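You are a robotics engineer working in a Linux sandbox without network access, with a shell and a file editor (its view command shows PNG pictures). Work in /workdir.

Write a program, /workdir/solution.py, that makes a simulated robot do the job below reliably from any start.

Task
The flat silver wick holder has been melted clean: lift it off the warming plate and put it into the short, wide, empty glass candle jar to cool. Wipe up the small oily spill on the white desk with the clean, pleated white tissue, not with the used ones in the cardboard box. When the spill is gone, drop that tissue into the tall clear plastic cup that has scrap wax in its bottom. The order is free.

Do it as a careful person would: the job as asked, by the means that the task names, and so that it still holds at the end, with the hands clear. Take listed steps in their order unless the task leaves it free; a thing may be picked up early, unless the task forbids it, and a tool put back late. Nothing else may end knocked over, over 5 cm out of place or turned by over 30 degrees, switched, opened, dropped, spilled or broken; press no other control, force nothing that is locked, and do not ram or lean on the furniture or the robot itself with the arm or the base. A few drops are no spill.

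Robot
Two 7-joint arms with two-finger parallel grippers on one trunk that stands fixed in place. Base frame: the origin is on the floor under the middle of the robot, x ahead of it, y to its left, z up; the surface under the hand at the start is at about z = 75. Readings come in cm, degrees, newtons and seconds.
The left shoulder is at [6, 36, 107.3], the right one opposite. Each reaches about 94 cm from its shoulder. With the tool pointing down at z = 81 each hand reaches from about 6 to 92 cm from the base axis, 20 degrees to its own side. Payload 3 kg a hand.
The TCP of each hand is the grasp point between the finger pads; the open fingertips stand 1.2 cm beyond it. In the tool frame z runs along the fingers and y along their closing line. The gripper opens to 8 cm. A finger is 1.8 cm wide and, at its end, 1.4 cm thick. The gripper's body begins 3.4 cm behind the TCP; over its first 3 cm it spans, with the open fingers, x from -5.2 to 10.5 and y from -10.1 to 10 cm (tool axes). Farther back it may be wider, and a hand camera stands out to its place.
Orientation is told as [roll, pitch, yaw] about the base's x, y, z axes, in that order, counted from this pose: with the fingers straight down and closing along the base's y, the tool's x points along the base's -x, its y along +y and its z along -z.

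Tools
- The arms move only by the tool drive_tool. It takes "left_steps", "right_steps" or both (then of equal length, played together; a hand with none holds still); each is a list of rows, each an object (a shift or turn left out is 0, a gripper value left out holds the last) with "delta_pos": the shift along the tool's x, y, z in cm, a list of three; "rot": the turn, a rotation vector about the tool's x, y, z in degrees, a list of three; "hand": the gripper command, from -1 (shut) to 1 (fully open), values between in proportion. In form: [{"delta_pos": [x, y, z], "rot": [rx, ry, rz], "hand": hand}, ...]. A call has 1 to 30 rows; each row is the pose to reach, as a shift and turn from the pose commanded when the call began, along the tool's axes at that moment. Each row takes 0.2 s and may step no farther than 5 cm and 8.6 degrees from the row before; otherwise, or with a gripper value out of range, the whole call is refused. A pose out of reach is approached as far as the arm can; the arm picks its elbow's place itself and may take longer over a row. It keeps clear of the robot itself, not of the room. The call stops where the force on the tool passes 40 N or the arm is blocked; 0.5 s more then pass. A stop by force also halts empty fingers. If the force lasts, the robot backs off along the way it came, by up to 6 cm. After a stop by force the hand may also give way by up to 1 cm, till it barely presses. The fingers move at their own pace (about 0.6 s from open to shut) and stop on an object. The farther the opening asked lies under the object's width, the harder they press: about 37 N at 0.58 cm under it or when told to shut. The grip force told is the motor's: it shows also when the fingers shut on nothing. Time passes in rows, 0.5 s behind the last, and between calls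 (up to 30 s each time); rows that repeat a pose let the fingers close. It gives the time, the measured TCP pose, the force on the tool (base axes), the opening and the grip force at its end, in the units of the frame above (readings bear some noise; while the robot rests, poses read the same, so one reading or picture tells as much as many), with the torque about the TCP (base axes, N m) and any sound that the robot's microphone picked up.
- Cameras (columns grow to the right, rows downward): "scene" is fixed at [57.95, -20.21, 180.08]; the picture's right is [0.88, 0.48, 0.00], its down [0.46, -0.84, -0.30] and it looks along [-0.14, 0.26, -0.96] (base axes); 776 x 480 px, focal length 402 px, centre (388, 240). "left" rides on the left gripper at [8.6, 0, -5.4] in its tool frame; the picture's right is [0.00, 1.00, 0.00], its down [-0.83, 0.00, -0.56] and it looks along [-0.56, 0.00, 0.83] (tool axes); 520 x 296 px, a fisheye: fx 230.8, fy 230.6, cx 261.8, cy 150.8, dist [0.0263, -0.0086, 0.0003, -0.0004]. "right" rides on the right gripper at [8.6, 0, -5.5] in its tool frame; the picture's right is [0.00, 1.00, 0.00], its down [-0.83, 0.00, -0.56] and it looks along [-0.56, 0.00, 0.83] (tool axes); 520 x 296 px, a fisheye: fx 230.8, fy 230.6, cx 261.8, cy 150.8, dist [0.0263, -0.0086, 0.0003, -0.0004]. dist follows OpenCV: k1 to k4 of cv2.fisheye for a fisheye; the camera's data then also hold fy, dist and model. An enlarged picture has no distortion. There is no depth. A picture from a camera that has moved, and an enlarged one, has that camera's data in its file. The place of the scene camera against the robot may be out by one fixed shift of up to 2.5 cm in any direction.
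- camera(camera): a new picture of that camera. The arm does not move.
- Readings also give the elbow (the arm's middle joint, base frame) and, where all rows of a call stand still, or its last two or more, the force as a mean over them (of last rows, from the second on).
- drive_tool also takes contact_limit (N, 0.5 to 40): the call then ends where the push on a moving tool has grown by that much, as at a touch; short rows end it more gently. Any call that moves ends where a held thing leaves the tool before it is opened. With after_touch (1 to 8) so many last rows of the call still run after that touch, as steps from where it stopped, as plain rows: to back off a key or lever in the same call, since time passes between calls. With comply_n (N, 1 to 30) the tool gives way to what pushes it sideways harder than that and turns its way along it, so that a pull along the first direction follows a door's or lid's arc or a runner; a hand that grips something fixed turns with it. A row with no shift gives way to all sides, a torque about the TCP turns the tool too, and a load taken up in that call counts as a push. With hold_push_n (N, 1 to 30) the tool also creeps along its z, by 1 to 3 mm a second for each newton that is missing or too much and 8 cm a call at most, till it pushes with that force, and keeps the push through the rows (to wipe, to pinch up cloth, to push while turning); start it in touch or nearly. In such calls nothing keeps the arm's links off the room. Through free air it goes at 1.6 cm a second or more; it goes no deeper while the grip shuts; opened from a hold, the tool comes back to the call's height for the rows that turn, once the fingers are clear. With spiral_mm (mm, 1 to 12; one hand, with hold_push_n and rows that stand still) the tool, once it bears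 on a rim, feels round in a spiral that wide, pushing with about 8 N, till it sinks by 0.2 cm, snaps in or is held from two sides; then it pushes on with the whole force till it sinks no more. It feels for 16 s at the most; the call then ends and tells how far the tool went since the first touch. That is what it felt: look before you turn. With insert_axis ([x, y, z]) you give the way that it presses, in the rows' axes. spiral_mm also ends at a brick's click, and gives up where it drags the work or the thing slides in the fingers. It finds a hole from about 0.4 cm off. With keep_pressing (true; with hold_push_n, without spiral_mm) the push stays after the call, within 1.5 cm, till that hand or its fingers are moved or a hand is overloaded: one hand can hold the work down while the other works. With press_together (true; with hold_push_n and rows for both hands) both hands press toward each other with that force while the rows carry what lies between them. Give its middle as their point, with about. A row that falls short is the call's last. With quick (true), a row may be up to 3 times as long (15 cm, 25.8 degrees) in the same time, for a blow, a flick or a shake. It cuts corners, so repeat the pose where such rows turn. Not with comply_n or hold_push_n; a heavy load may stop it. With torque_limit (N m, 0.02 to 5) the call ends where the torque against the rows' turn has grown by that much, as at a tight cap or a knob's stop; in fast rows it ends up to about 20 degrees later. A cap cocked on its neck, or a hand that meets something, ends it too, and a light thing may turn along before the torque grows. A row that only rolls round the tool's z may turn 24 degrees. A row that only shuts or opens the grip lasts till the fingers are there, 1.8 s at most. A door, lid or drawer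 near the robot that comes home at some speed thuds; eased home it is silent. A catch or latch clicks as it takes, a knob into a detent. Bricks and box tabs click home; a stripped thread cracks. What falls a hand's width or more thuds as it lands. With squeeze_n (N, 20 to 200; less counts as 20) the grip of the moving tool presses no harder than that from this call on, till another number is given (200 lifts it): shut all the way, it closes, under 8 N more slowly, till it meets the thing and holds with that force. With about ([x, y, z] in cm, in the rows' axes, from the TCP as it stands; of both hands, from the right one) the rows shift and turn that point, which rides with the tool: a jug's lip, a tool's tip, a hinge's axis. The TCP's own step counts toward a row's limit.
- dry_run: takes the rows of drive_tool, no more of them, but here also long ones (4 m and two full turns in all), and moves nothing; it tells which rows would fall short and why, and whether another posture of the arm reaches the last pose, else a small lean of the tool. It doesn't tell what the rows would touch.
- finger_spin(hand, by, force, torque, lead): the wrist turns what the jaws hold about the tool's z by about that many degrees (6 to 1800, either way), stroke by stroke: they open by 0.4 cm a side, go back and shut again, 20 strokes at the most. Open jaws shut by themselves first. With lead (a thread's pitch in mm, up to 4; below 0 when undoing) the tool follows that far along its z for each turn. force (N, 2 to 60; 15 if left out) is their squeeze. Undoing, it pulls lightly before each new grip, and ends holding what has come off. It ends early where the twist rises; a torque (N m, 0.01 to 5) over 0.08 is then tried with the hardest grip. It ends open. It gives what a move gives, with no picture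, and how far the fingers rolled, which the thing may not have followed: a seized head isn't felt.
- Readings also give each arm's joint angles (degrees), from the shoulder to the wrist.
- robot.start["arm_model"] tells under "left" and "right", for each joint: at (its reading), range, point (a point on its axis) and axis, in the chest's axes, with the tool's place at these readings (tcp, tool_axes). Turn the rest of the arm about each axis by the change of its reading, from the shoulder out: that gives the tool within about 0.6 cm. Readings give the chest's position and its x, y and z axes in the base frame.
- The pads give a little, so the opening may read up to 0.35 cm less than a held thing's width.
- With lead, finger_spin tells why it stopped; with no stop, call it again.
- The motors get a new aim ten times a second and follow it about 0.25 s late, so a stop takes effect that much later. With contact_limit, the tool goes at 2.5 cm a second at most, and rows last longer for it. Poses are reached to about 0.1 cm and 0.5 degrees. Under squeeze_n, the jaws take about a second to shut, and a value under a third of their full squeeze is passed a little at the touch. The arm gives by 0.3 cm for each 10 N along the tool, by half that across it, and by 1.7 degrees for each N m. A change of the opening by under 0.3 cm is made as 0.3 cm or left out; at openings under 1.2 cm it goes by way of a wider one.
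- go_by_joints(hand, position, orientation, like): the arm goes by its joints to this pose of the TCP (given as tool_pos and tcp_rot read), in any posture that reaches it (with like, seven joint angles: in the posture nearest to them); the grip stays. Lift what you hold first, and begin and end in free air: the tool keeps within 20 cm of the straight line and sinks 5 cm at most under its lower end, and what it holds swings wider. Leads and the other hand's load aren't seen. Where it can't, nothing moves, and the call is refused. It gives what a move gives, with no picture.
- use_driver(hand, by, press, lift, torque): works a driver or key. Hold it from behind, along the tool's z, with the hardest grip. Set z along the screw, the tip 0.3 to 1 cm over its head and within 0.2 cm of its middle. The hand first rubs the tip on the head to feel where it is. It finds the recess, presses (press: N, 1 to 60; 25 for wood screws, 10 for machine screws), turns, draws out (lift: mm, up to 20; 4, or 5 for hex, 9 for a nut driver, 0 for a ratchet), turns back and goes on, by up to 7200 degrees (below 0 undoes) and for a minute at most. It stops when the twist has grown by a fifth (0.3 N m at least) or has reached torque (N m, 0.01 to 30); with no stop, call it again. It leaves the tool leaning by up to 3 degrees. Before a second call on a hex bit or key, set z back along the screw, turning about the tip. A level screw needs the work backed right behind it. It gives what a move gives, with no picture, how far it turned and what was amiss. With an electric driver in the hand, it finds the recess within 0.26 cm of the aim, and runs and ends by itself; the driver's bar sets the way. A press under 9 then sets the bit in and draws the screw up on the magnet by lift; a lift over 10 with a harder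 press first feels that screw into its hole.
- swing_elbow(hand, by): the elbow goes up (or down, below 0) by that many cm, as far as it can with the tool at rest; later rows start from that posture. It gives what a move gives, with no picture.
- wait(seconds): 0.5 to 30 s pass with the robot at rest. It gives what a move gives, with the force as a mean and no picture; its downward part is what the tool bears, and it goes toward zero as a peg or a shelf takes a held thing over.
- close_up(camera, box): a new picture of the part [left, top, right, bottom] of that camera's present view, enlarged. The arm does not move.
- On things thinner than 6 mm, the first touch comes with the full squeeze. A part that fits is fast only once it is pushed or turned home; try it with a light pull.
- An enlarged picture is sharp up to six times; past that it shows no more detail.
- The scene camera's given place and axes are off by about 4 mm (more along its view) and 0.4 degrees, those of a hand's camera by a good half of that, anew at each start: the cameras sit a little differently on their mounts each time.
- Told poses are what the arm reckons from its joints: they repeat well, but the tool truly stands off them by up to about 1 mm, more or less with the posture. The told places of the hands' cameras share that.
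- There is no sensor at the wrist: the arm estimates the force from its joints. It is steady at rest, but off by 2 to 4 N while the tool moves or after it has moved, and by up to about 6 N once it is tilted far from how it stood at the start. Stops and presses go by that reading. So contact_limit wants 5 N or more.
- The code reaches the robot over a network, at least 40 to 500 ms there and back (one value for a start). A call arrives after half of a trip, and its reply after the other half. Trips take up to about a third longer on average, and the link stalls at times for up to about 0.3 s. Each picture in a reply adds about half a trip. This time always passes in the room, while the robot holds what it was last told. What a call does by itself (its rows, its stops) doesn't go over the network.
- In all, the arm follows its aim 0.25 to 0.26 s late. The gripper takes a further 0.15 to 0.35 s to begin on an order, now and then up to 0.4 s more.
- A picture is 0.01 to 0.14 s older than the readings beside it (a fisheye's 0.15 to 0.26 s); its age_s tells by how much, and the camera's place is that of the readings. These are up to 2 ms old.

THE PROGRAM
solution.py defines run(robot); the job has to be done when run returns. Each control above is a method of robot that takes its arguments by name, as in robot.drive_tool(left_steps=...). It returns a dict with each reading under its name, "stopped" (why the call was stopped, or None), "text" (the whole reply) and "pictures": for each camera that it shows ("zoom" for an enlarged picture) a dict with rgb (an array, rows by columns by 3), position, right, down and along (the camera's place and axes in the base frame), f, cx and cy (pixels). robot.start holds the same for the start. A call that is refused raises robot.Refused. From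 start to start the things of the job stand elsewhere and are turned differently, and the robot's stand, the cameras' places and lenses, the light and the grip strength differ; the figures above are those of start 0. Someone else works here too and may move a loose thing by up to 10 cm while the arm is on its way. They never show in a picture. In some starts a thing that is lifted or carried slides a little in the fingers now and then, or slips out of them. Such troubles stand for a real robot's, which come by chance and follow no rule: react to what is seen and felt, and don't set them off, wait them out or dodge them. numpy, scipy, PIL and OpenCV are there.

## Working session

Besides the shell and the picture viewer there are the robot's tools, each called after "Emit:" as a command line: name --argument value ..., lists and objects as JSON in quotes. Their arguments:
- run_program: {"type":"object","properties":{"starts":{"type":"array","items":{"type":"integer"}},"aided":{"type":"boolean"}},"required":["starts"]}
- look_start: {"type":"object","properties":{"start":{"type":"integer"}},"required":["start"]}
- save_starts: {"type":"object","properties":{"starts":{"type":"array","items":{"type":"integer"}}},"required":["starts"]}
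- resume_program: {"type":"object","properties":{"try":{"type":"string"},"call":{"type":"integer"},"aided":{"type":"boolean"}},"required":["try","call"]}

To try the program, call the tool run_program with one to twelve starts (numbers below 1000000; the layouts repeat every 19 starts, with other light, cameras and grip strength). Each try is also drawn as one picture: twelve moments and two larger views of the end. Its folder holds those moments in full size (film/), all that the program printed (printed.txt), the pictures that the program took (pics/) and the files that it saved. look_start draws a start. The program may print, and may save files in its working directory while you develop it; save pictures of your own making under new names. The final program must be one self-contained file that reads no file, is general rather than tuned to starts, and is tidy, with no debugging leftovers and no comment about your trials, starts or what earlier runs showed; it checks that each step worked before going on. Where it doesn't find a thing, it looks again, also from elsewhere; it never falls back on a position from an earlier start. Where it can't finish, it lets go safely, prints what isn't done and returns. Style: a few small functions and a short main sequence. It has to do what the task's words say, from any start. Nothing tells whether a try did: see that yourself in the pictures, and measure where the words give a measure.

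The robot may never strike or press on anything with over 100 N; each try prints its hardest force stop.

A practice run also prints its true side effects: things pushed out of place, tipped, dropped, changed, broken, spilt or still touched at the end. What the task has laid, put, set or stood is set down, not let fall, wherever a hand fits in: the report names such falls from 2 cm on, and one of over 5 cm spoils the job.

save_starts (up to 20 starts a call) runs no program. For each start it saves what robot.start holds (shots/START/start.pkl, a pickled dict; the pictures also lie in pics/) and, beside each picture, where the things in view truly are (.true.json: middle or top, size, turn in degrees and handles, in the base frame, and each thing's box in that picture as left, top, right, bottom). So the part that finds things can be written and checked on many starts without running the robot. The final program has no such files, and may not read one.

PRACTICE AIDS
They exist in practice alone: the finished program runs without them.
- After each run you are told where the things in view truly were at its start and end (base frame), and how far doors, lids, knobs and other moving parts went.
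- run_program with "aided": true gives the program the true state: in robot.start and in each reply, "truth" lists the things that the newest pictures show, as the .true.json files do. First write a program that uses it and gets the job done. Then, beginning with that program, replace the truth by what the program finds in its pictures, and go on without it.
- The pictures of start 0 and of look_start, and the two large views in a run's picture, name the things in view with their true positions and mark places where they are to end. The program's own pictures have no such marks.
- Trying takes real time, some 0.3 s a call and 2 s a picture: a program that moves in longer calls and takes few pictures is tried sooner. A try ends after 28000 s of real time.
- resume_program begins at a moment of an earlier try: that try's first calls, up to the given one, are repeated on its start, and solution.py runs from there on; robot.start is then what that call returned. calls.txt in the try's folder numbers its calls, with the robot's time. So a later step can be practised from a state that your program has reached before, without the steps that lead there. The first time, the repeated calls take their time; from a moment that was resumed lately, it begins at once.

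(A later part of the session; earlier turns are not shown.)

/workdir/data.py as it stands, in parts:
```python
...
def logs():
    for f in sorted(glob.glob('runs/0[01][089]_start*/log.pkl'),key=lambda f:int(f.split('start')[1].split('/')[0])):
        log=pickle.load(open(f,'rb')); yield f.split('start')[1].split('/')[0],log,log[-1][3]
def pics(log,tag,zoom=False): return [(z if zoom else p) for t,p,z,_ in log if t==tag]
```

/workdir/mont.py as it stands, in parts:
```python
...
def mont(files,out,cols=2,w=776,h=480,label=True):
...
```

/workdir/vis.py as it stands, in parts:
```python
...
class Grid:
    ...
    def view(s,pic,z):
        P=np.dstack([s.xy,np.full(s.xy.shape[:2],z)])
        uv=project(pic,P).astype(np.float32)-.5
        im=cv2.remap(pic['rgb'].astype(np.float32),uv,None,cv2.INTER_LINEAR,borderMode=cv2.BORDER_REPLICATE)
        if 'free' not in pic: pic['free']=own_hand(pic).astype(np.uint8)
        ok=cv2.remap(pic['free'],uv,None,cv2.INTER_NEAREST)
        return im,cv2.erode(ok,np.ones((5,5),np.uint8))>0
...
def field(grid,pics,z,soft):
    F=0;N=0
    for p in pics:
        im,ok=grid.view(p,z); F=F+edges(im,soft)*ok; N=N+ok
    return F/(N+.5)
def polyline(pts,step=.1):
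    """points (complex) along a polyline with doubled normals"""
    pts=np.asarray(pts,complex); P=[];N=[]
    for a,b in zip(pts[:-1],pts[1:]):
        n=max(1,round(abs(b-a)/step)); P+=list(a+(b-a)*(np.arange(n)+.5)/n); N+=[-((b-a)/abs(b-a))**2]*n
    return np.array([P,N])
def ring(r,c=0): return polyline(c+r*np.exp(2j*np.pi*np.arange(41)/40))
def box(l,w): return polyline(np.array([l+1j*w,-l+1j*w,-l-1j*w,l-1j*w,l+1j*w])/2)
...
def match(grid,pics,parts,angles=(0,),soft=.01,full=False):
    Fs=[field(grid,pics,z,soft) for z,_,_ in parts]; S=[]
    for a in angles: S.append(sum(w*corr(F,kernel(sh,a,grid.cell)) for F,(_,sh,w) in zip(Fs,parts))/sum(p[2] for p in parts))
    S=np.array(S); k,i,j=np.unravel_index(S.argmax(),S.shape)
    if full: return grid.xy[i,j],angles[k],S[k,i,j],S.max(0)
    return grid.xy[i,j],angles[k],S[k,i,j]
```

```bash
cd /workdir; cat >> vis.py <<'EOF'
def holder_shape():
    s=np.array([0,.8,1.6,2.4,3.15,3.65,4.15,5.0,5.17,5.25]); w=np.array([.66,.69,.78,.92,1.12,1.28,1.45,1.45,.75,0])
    q=s+1j*w
    return np.hstack([polyline(p) for p in (q,-q,q.conj(),-q.conj())])
KEYS=np.hstack([ring(.29,c)[:,::2] for c in (-1.85,0,1.85)])
JAR=[(83.8,ring(3.9),2),(75.2,ring(3.7),1)]
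CUP=[(90,ring(4.15),2),(77.5,ring(3.15),1)]
PLATE=[(86.2,box(20.3,10.8),2),(83,box(28.2,15.8),1)]
def HOLDER(z): return [(z+.6,holder_shape(),3),(z+.8,KEYS,1)]
TISSUE=[(75.3,box(10,10.3),1),(75.8,np.hstack([polyline([-4.5+1j*y,4.5+1j*y]) for y in np.arange(-3,3.1,1)]),1)]
EOF
cat > t3.py <<'EOF'
from vis import *; from data import *
import time,sys
L=list(logs())
def ev(name,g,ps,parts,T,angles=(0,),soft=.01,rad=3):
    c,a,s,S=match(g,ps,parts,angles,soft,True); t=np.array(T['centre'][:2]); far=np.linalg.norm(g.xy-t,axis=-1)>rad
    da=(a-T.get('yaw',35)+90)%180-90 if len(angles)>1 else 0
    return f'{name} e{np.linalg.norm(c-t):.1f} a{da:+.0f} {s:.2f}/{S[far].max():.2f}'
for n,log,T in L:
    t0=time.time(); S=pics(log,'survey'); g=Grid((60,5),(38,48),.25); o=[n]
    o.append(ev('jar',g,S,JAR,T['empty candle jar']))
    o.append(ev('cup',g,S,CUP,T['plastic cup']))
    o.append(ev('plate',Grid((60,5),(38,48),.4),S,PLATE,T['warming plate'],np.arange(0,180,3),rad=6))
    o.append(ev('tis',Grid((60,5),(38,48),.3),S,TISSUE,T['tissue'],np.arange(0,180,6),.005,rad=6))
    o.append(ev('hold',Grid(T['warming plate']['centre'][:2],14,.15),S,HOLDER(86.2),T['waxy wick holder'],np.arange(0,180,4)))
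    print(' | '.join(o),f'{time.time()-t0:.1f}')
EOF
python3 t3.py
```

```text
19 | jar e0.1 a+0 0.62/0.29 | cup e0.1 a+0 0.58/0.28 | plate e0.6 a+1 0.56/0.31 | tis e0.1 a+1 0.43/0.36 | hold e0.3 a-1 0.32/0.30 1.8
20 | jar e0.2 a+0 0.59/0.34 | cup e0.3 a+0 0.57/0.27 | plate e0.5 a+1 0.63/0.35 | tis e0.0 a+1 0.47/0.35 | hold e0.2 a-2 0.46/0.31 1.8
21 | jar e0.0 a+0 0.53/0.21 | cup e0.2 a+0 0.41/0.29 | plate e0.9 a+1 0.60/0.30 | tis e1.0 a+1 0.40/0.35 | hold e0.3 a+1 0.37/0.31 1.8
22 | jar e0.1 a+0 0.50/0.28 | cup e0.4 a+0 0.61/0.24 | plate e0.7 a+1 0.60/0.35 | tis e0.3 a+1 0.44/0.33 | hold e0.2 a+0 0.40/0.30 1.8
23 | jar e0.2 a+0 0.60/0.35 | cup e0.2 a+0 0.62/0.24 | plate e0.5 a+1 0.63/0.31 | tis e0.4 a+1 0.46/0.35 | hold e0.2 a-2 0.38/0.31 1.9
24 | jar e0.5 a+0 0.65/0.26 | cup e0.2 a+0 0.56/0.26 | plate e0.9 a+1 0.60/0.32 | tis e0.4 a+1 0.46/0.34 | hold e0.2 a+1 0.43/0.30 1.8
25 | jar e0.5 a+0 0.42/0.25 | cup e0.5 a+0 0.61/0.27 | plate e0.6 a+1 0.61/0.34 | tis e0.5 a+1 0.42/0.37 | hold e0.3 a+0 0.32/0.30 1.9
26 | jar e0.5 a+0 0.42/0.26 | cup e0.2 a+0 0.49/0.23 | plate e0.9 a+1 0.57/0.31 | tis e0.4 a+1 0.41/0.35 | hold e0.3 a+1 0.35/0.31 1.8
27 | jar e0.1 a+0 0.47/0.33 | cup e0.4 a+0 0.63/0.28 | plate e0.7 a+1 0.60/0.31 | tis e0.1 a+1 0.44/0.36 | hold e0.1 a+1 0.39/0.30 1.8
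28 | jar e0.3 a+0 0.63/0.26 | cup e0.4 a+0 0.56/0.28 | plate e0.6 a+1 0.60/0.33 | tis e0.1 a+1 0.41/0.37 | hold e7.5 a+39 0.29/0.29 1.8
29 | jar e0.1 a+0 0.40/0.25 | cup e0.6 a+0 0.51/0.25 | plate e0.7 a+1 0.53/0.36 | tis e0.2 a+1 0.38/0.35 | hold e0.1 a-2 0.38/0.32 1.7
30 | jar e0.4 a+0 0.42/0.26 | cup e0.3 a+0 0.52/0.28 | plate e0.5 a+1 0.60/0.32 | tis e0.3 a+1 0.44/0.34 | hold e0.1 a-2 0.48/0.27 1.8
31 | jar e0.3 a+0 0.34/0.31 | cup e0.3 a+0 0.55/0.27 | plate e0.6 a-2 0.53/0.31 | tis e0.5 a+1 0.41/0.39 | hold e0.5 a+0 0.50/0.29 1.8
32 | jar e0.5 a+0 0.41/0.24 | cup e0.5 a+0 0.60/0.28 | plate e0.6 a+1 0.60/0.32 | tis e0.3 a+1 0.43/0.36 | hold e0.2 a+1 0.40/0.29 1.8
33 | jar e0.3 a+0 0.49/0.29 | cup e0.4 a+0 0.51/0.27 | plate e0.9 a+1 0.56/0.31 | tis e0.9 a+1 0.40/0.36 | hold e0.2 a-1 0.42/0.30 1.8
34 | jar e0.7 a+0 0.55/0.26 | cup e0.4 a+0 0.57/0.24 | plate e0.7 a+1 0.55/0.32 | tis e0.0 a+1 0.45/0.37 | hold e0.2 a+1 0.38/0.30 1.8
35 | jar e0.4 a+0 0.48/0.25 | cup e0.3 a+0 0.56/0.24 | plate e0.5 a+1 0.61/0.32 | tis e0.7 a+1 0.41/0.34 | hold e0.3 a+1 0.40/0.30 1.8
36 | jar e0.3 a+0 0.42/0.26 | cup e0.4 a+0 0.45/0.29 | plate e0.5 a+1 0.59/0.32 | tis e0.1 a+1 0.42/0.36 | hold e0.3 a+2 0.30/0.30 1.8
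37 | jar e0.4 a+0 0.59/0.34 | cup e0.1 a+0 0.58/0.24 | plate e0.7 a+1 0.62/0.35 | tis e0.0 a+1 0.46/0.35 | hold e0.2 a+0 0.46/0.31 1.8
```

```bash
cd /workdir; cat > t4.py <<'EOF'
from vis import *; from data import *; from mont import mont
L=list(logs()); ims=[]
def tints(grid,pics,z):
    out=[]
    for p in pics:
        im,ok=grid.view(p,z); l=np.log(im+5); full=np.log(p['rgb'][p['free']>0]+5.)
        br=full.mean(1); sat=full[:,0]-full[:,2]
        sel=(br>np.percentile(br,50))&(np.abs(sat)<.18)
        l=l-np.median(full[sel],0); l[~ok]=np.nan; out.append(l)
    return np.array(out)
import warnings; warnings.simplefilter('ignore')
for n,log,T in [L[i] for i in (2,6,11,4)]:
    S=pics(log,'survey'); g=Grid((60,5),(38,48),.25)
    t=tints(g,S,75.3); m=np.nanmedian(t,0)
    ims.append(np.clip(np.exp(np.nan_to_num(m[...,::-1]))*200,0,255).astype(np.uint8))
    yb=(t[...,0]+t[...,1])/2-t[...,2]; rg=t[...,0]-t[...,2]
    ims.append(np.clip(np.nan_to_num(np.nanmedian(rg,0))*1000+100,0,255).astype(np.uint8))
    F=field(g,S,75.5,.008); ims.append((np.abs(F)*255).astype(np.uint8))
    ims.append(np.clip(np.nan_to_num(np.nanmin(yb,0))*600+50,0,255).astype(np.uint8))
mont(ims,'viz/m.png',4,385,305)
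EOF
python3 t4.py
```

```text
(no output)
```

View /workdir/viz/m.png

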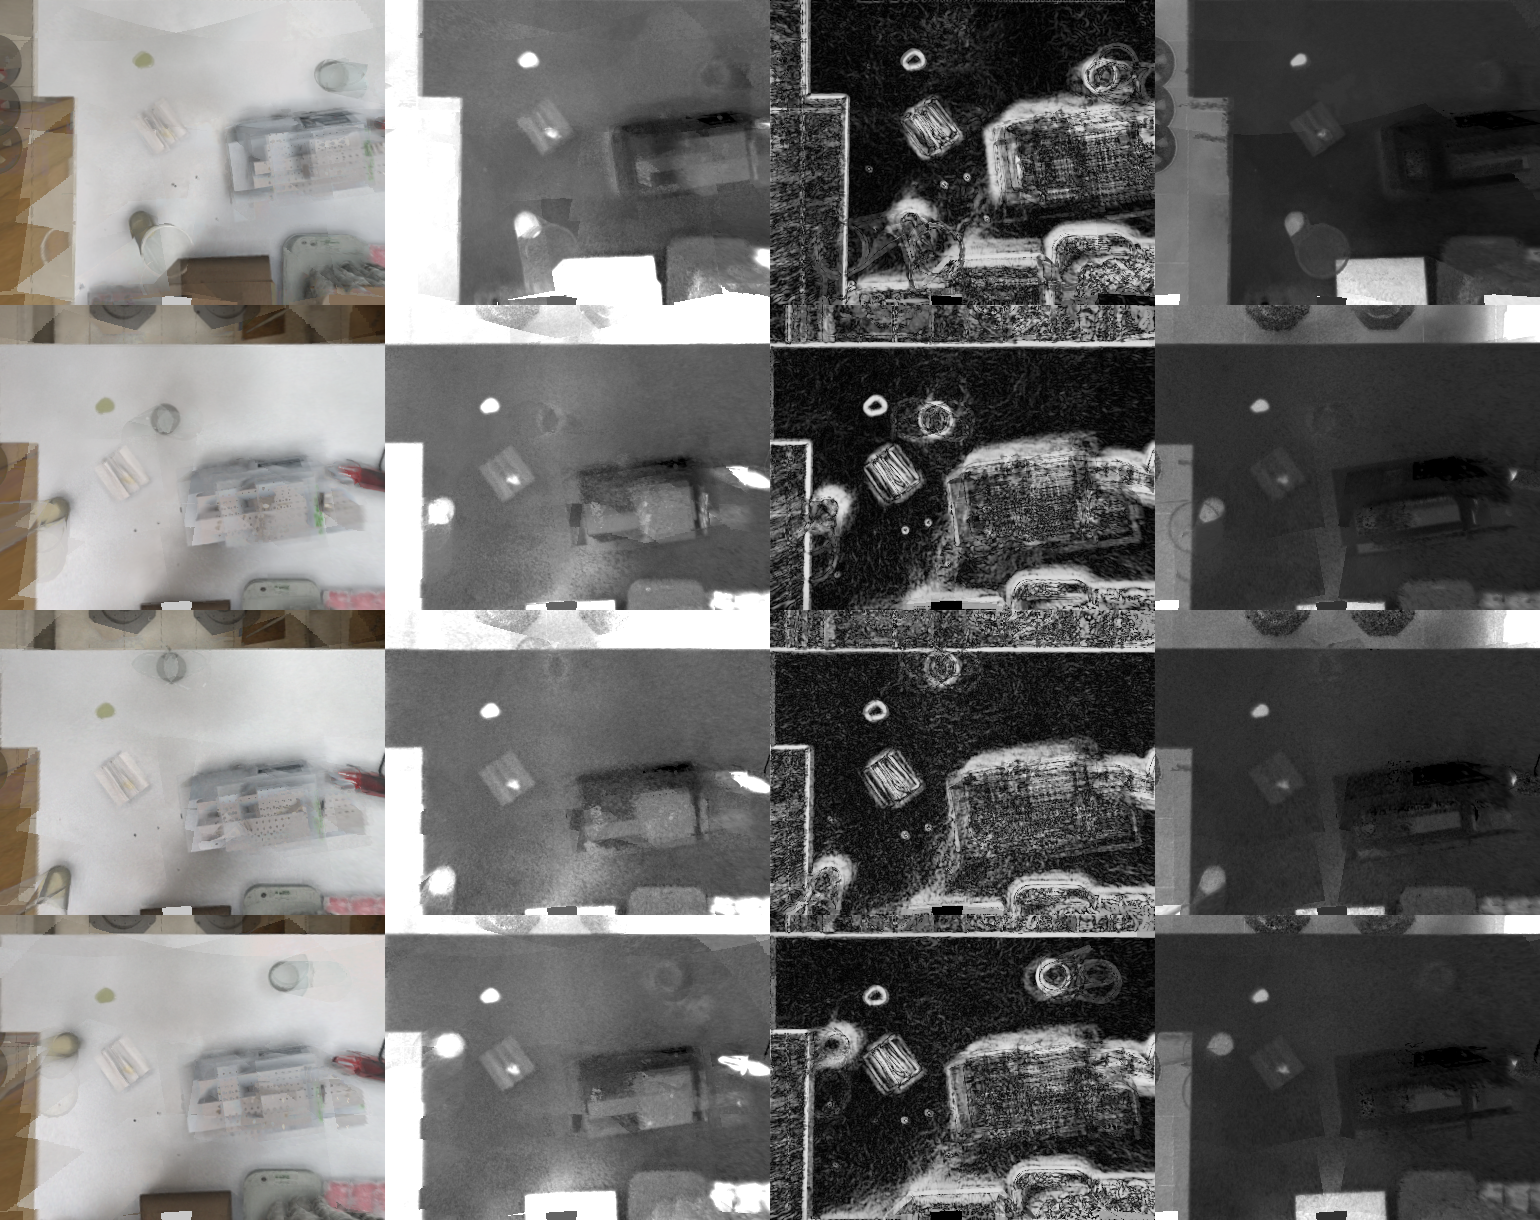

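```bash
cd /workdir; cat > t5.py <<'EOF'
from vis import *; from data import *
import vis
L=list(logs())
def flank(sh,d,w=1.):
    n=np.sqrt(sh[1]); return np.hstack([sh,[sh[0]+d*n,-w*sh[1]/2],[sh[0]-d*n,-w*sh[1]/2]])*[[1],[3]]
H=holder_shape(); mid=np.abs(H[0].real)<3.2
STEPS=np.hstack([polyline([s*(x-.1)-1j*w,s*x,s*(x-.1)+1j*w]) for s in (1,-1) for x,w in ((3.2,1.),(3.7,1.15),(4.2,1.3),(4.7,1.3))])
V={'base':lambda z:[(z+.6,H,3),(z+.8,KEYS,1)],
   'arch':lambda z:[(z+.8,H[:,mid],3),(z+.25,H[:,~mid],3),(z+.8,KEYS,2)],
   'archfl':lambda z:[(z+.8,flank(H[:,mid],.4,.5),3),(z+.25,flank(H[:,~mid],.4,.5),3),(z+.8,KEYS,2)],
   'archst':lambda z:[(z+.8,H[:,mid],3),(z+.25,H[:,~mid],3),(z+.8,KEYS,2),(z+.5,STEPS,1)],
}
for name,f in V.items():
  for soft in (.006,.015):
    R=[]
    for n,log,T in L:
        t=T['waxy wick holder']; c=np.array(t['centre'][:2])
        for p in pics(log,'holder'):
            g=Grid(c,11,.1); xy,a,s,S=match(g,[p],f(86.2),np.arange(0,180,4),soft,True)
            far=np.linalg.norm(g.xy-c,axis=-1)>2
            R.append((np.linalg.norm(xy-c),abs((a-t['yaw']+90)%180-90),s*1.5,S[far].max()*1.5))
    R=np.array(R); print(name,soft,'err',R[:,0].max().round(2),np.median(R[:,0]).round(2),'ang',R[:,1].max(),'score',np.percentile(R[:,2],[0,50]).round(2),'other',np.percentile(R[:,3],[50,100]).round(2),'ratio',(R[:,2]/R[:,3]).min().round(2))
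EOF
python3 t5.py
```

```text
base 0.006 err 0.58 0.22 ang 3.0 score [0.52 0.7 ] other [0.38 0.45] ratio 1.39
base 0.015 err 0.58 0.22 ang 2.0 score [0.48 0.63] other [0.3  0.38] ratio 1.48
arch 0.006 err 0.58 0.22 ang 3.0 score [0.57 0.72] other [0.38 0.45] ratio 1.5
arch 0.015 err 0.58 0.22 ang 2.0 score [0.5  0.67] other [0.3  0.37] ratio 1.62
archfl 0.006 err 0.58 0.22 ang 3.0 score [0.45 0.65] other [0.31 0.35] ratio 1.5
archfl 0.015 err 0.58 0.22 ang 3.0 score [0.41 0.6 ] other [0.26 0.32] ratio 1.39
archst 0.006 err 0.58 0.22 ang 3.0 score [0.5  0.64] other [0.32 0.4 ] ratio 1.48
archst 0.015 err 0.58 0.22 ang 2.0 score [0.45 0.59] other [0.25 0.33] ratio 1.61
```

```bash
cd /workdir && ls && cat lib0.py && cat vis.py
```

```text
data.py
e1.py
e2.py
e3.py
e4.py
e5.py
e6.py
kin.py
lib0.py
m2.py
mk.sh
mont.py
pics
runs
shots
solution.py
start0
t1.py
t2.py
t3.py
t4.py
t5.py
v1.py
vis.py
viz
import numpy as np, cv2, pickle
from scipy.spatial.transform import Rotation as Rot
R0=np.diag([-1.,1,-1])
def rot_of(rpy): return Rot.from_euler('xyz',rpy,degrees=True).as_matrix()@R0
def rpy_of(R): return Rot.from_matrix(R@R0).as_euler('xyz',degrees=True)
class Bot:
    def __init__(s,robot):
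        s.r=robot; s.last=robot.start; s.truth={}
        s.note(robot.start)
    def note(s,rep):
        if 'left_tool_pos' in rep: s.last=rep
        for t in rep.get('truth',[]) if isinstance(rep.get('truth',[]),list) else rep['truth']['things']: s.truth[t['name']]=t
        return rep
    def pose(s,h): return np.array(s.last[h+'_tool_pos']),rot_of(s.last[h+'_tcp_rot'])
    def rows(s,h,p,R,n=None,step=4.,ang=7.):
        p0,Rr=s.pose(h)
        d=Rr.T@(np.array(p)-p0); rv=Rot.from_matrix(Rr.T@R).as_rotvec(degrees=True)
        n=n or max(1,int(np.ceil(max(np.linalg.norm(d)/step,np.linalg.norm(rv)/ang))))
        return [dict(delta_pos=(d*k/n).tolist(),rot=(rv*k/n).tolist()) for k in range(1,n+1)]
    def move(s,h,p,R=None,step=4.,ang=7.,hand=None,**kw):
        if R is None: R=s.pose(h)[1]
        while True:
            rows=s.rows(h,p,R,step=step,ang=ang)
            if hand is not None:
                for r in rows: r['hand']=hand
            rep=s.note(s.r.drive_tool(**{h+'_steps':rows[:30]},**kw))
            if len(rows)<=30 or rep['stopped']: break
        q,Q=s.pose(h)
        print(h,'to',np.round(p,1),'at',q,rep[h+'_tcp_rot'],'F',rep[h+'_wrist_force'],'w',rep[h+'_grip_width'],'t',rep['time'],rep['stopped'],list(rep.get('pictures',{})))
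        return rep
    def grip(s,h,width,**kw):
        rep=s.note(s.r.drive_tool(**{h+'_steps':[dict(hand=float(np.clip(width/4-1,-1,1)))]},**kw))
        print(h,'grip',width,rep[h+'_grip_width'],rep[h+'_grasp_force'],rep['stopped'])
        return rep
    def cam(s,c):
        return s.note(s.r.camera(camera=c))['pictures'][c]
    def zoom(s,c,box):
        return s.note(s.r.close_up(camera=c,box=[int(round(b)) for b in box]))['pictures']['zoom']
def project(pic,P):
    d=np.asarray(P,float)-pic['position']
    x,y,z=d@pic['right'],d@pic['down'],d@pic['along']
    if pic.get('model')=='fisheye':
        r=np.hypot(x,y)+1e-9; th=np.arctan2(r,z); k=pic['dist']; t2=th*th
        td=th*(1+t2*(k[0]+t2*(k[1]+t2*(k[2]+t2*k[3]))))
        return np.stack([pic['cx']+pic['f']*td*x/r,pic['cy']+pic['fy']*td*y/r],-1)
    return np.stack([pic['cx']+pic['f']*x/z,pic['cy']+pic.get('fy',pic['f'])*y/z],-1)
def zoom_at(b,c,pic,P,half):
    u,v=project(pic,P); 
    h=half*pic['f']/np.linalg.norm(np.array(P)-pic['position'])
    H,W=pic['rgb'].shape[:2]
    return b.zoom(c,[max(0,u-h*1.3),max(0,v-h),min(W,u+h*1.3),min(H,v+h)])
def ori(yaw,pitch): return rot_of([0,pitch,yaw])
class Arm:
    def __init__(s,b,h): s.b=b; s.h=h; s.yaw=0.; s.pitch=0.
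    def pos(s): return s.b.pose(s.h)[0]
    def go(s,p,yaw=None,pitch=None,step=3.,ang=6.,width=None,**kw):
        b,h=s.b,s.h
        yaw=s.yaw if yaw is None else yaw; pitch=s.pitch if pitch is None else pitch
        a=np.r_[s.pos(),s.yaw,s.pitch]; e=np.r_[p,yaw,pitch]
        n=max(1,int(np.ceil(max(np.linalg.norm((e-a)[:3])/step,np.linalg.norm((e-a)[3:])/ang))))
        W=[a+(e-a)*k/n for k in range(1,n+1)]
        for i in range(0,n,25):
            p0,Rr=b.pose(h)
            rows=[dict(delta_pos=(Rr.T@(w[:3]-p0)).tolist(),rot=Rot.from_matrix(Rr.T@ori(w[3],w[4])).as_rotvec(degrees=True).tolist()) for w in W[i:i+25]]
            if width is not None:
                for r in rows: r['hand']=width/4-1
            rep=b.note(b.r.drive_tool(**{h+'_steps':rows},**kw))
            if rep['stopped']: break
        s.yaw,s.pitch=yaw,pitch
        if rep['stopped'] or np.linalg.norm(s.pos()-p)>.5: print(h,'to',np.round(p,2),round(yaw),round(pitch),'at',s.pos(),rep[h+'_tcp_rot'],'F',rep[h+'_wrist_force'],'w',rep[h+'_grip_width'],'q',np.round(rep[h+'_joint angles']).astype(int),'t',rep['time'],rep['stopped'])
        return rep
def tz(b,n='tissue'):
    t=b.truth[n]; print('   ',n,t['centre'],t.get('own_corners'),t.get('top_z'),t.get('lies_open'))
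def watch(b,P,half=8,c='left'):
    pic=b.cam(c); return zoom_at(b,c,pic,P,half)
import numpy as np, cv2
from scipy.signal import fftconvolve
DESK=75.
def project(pic,P):
    d=np.asarray(P,float)-pic['position']
    x,y,z=d@pic['right'],d@pic['down'],d@pic['along']
    if pic.get('model')=='fisheye':
        r=np.hypot(x,y)+1e-9; th=np.arctan2(r,z)
        s=th*np.polyval([*pic['dist'][::-1],1],th*th)/r
    else: s=1/np.maximum(z,1e-3)
    return np.stack([pic['cx']+pic['f']*x*s,pic['cy']+pic.get('fy',pic['f'])*y*s],-1)
def own_hand(pic):
    """mask of usable pixels"""
    H,W=pic['rgb'].shape[:2]; v,u=np.mgrid[:H,:W]
    x,y=(u-pic['cx'])/pic['f'],(v-pic['cy'])/pic['f']
    if pic.get('model')!='fisheye':
        r=np.hypot(x,y)+1e-9; k=np.arctan(r)/r; x,y=x*k,y*k
    ax=np.abs(x)
    finger=(y>.22)&(ax>.33)&(ax<.6+1.0*(y-.22))
    return (np.hypot(x,y)<1.08)&~finger&(y<.62-.2*ax)
class Grid:
    def __init__(s,centre,half,cell):
        half=np.broadcast_to(half,2)
        s.cell=cell; s.x,s.y=(np.arange(c-h,c+h+1e-6,cell) for c,h in zip(centre,half))
        s.xy=np.stack(np.meshgrid(s.x,s.y,indexing='ij'),-1)
    def view(s,pic,z):
        P=np.dstack([s.xy,np.full(s.xy.shape[:2],z)])
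        uv=project(pic,P).astype(np.float32)-.5
        im=cv2.remap(pic['rgb'].astype(np.float32),uv,None,cv2.INTER_LINEAR,borderMode=cv2.BORDER_REPLICATE)
        if 'free' not in pic: pic['free']=own_hand(pic).astype(np.uint8)
        ok=cv2.remap(pic['free'],uv,None,cv2.INTER_NEAREST)
        return im,cv2.erode(ok,np.ones((5,5),np.uint8))>0
def edges(im,soft):
    g=cv2.GaussianBlur(np.log(im+20),(0,0),.8)
    gx,gy=cv2.Sobel(g,-1,0,1)/8,cv2.Sobel(g,-1,1,0)/8
    e=((gx+1j*gy)**2).mean(-1)
    return e/(np.abs(e)+soft**2)
def field(grid,pics,z,soft):
    F=0;N=0
    for p in pics:
        im,ok=grid.view(p,z); F=F+edges(im,soft)*ok; N=N+ok
    return F/(N+.5)
def polyline(pts,step=.1):
    """points (complex) along a polyline with doubled normals"""
    pts=np.asarray(pts,complex); P=[];N=[]
    for a,b in zip(pts[:-1],pts[1:]):
        n=max(1,round(abs(b-a)/step)); P+=list(a+(b-a)*(np.arange(n)+.5)/n); N+=[-((b-a)/abs(b-a))**2]*n
    return np.array([P,N])
def ring(r,c=0): return polyline(c+r*np.exp(2j*np.pi*np.arange(41)/40))
def box(l,w): return polyline(np.array([l+1j*w,-l+1j*w,-l-1j*w,l-1j*w,l+1j*w])/2)
def kernel(shape,ang,cell):
    t=np.exp(1j*np.radians(ang)); p=shape[0]*t/cell; n=shape[1]*t*t
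    R=int(np.abs(p).max())+2; K=np.zeros((2*R+1,)*2,complex)
    i,j=np.floor(p.real).astype(int),np.floor(p.imag).astype(int); a,b=p.real-i,p.imag-j
    for di,dj,w in ((0,0,(1-a)*(1-b)),(1,0,a*(1-b)),(0,1,(1-a)*b),(1,1,a*b)): np.add.at(K,(R+i+di,R+j+dj),n*w)
    return K/len(p)
def corr(F,K):
    f=lambda a,k: cv2.filter2D(a.astype(np.float32),-1,k.astype(np.float32),borderType=cv2.BORDER_CONSTANT)
    return f(F.real,K.real)+f(F.imag,K.imag)
def match(grid,pics,parts,angles=(0,),soft=.01,full=False):
    Fs=[field(grid,pics,z,soft) for z,_,_ in parts]; S=[]
    for a in angles: S.append(sum(w*corr(F,kernel(sh,a,grid.cell)) for F,(_,sh,w) in zip(Fs,parts))/sum(p[2] for p in parts))
    S=np.array(S); k,i,j=np.unravel_index(S.argmax(),S.shape)
    if full: return grid.xy[i,j],angles[k],S[k,i,j],S.max(0)
    return grid.xy[i,j],angles[k],S[k,i,j]
def holder_shape():
    s=np.array([0,.8,1.6,2.4,3.15,3.65,4.15,5.0,5.17,5.25]); w=np.array([.66,.69,.78,.92,1.12,1.28,1.45,1.45,.75,0])
    q=s+1j*w
    return np.hstack([polyline(p) for p in (q,-q,q.conj(),-q.conj())])
KEYS=np.hstack([ring(.29,c)[:,::2] for c in (-1.85,0,1.85)])
JAR=[(83.8,ring(3.9),2),(75.2,ring(3.7),1)]
CUP=[(90,ring(4.15),2),(77.5,ring(3.15),1)]
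PLATE=[(86.2,box(20.3,10.8),2),(83,box(28.2,15.8),1)]
def HOLDER(z): return [(z+.6,holder_shape(),3),(z+.8,KEYS,1)]
TISSUE=[(75.3,box(10,10.3),1),(75.8,np.hstack([polyline([-4.5+1j*y,4.5+1j*y]) for y in np.arange(-3,3.1,1)]),1)]
```

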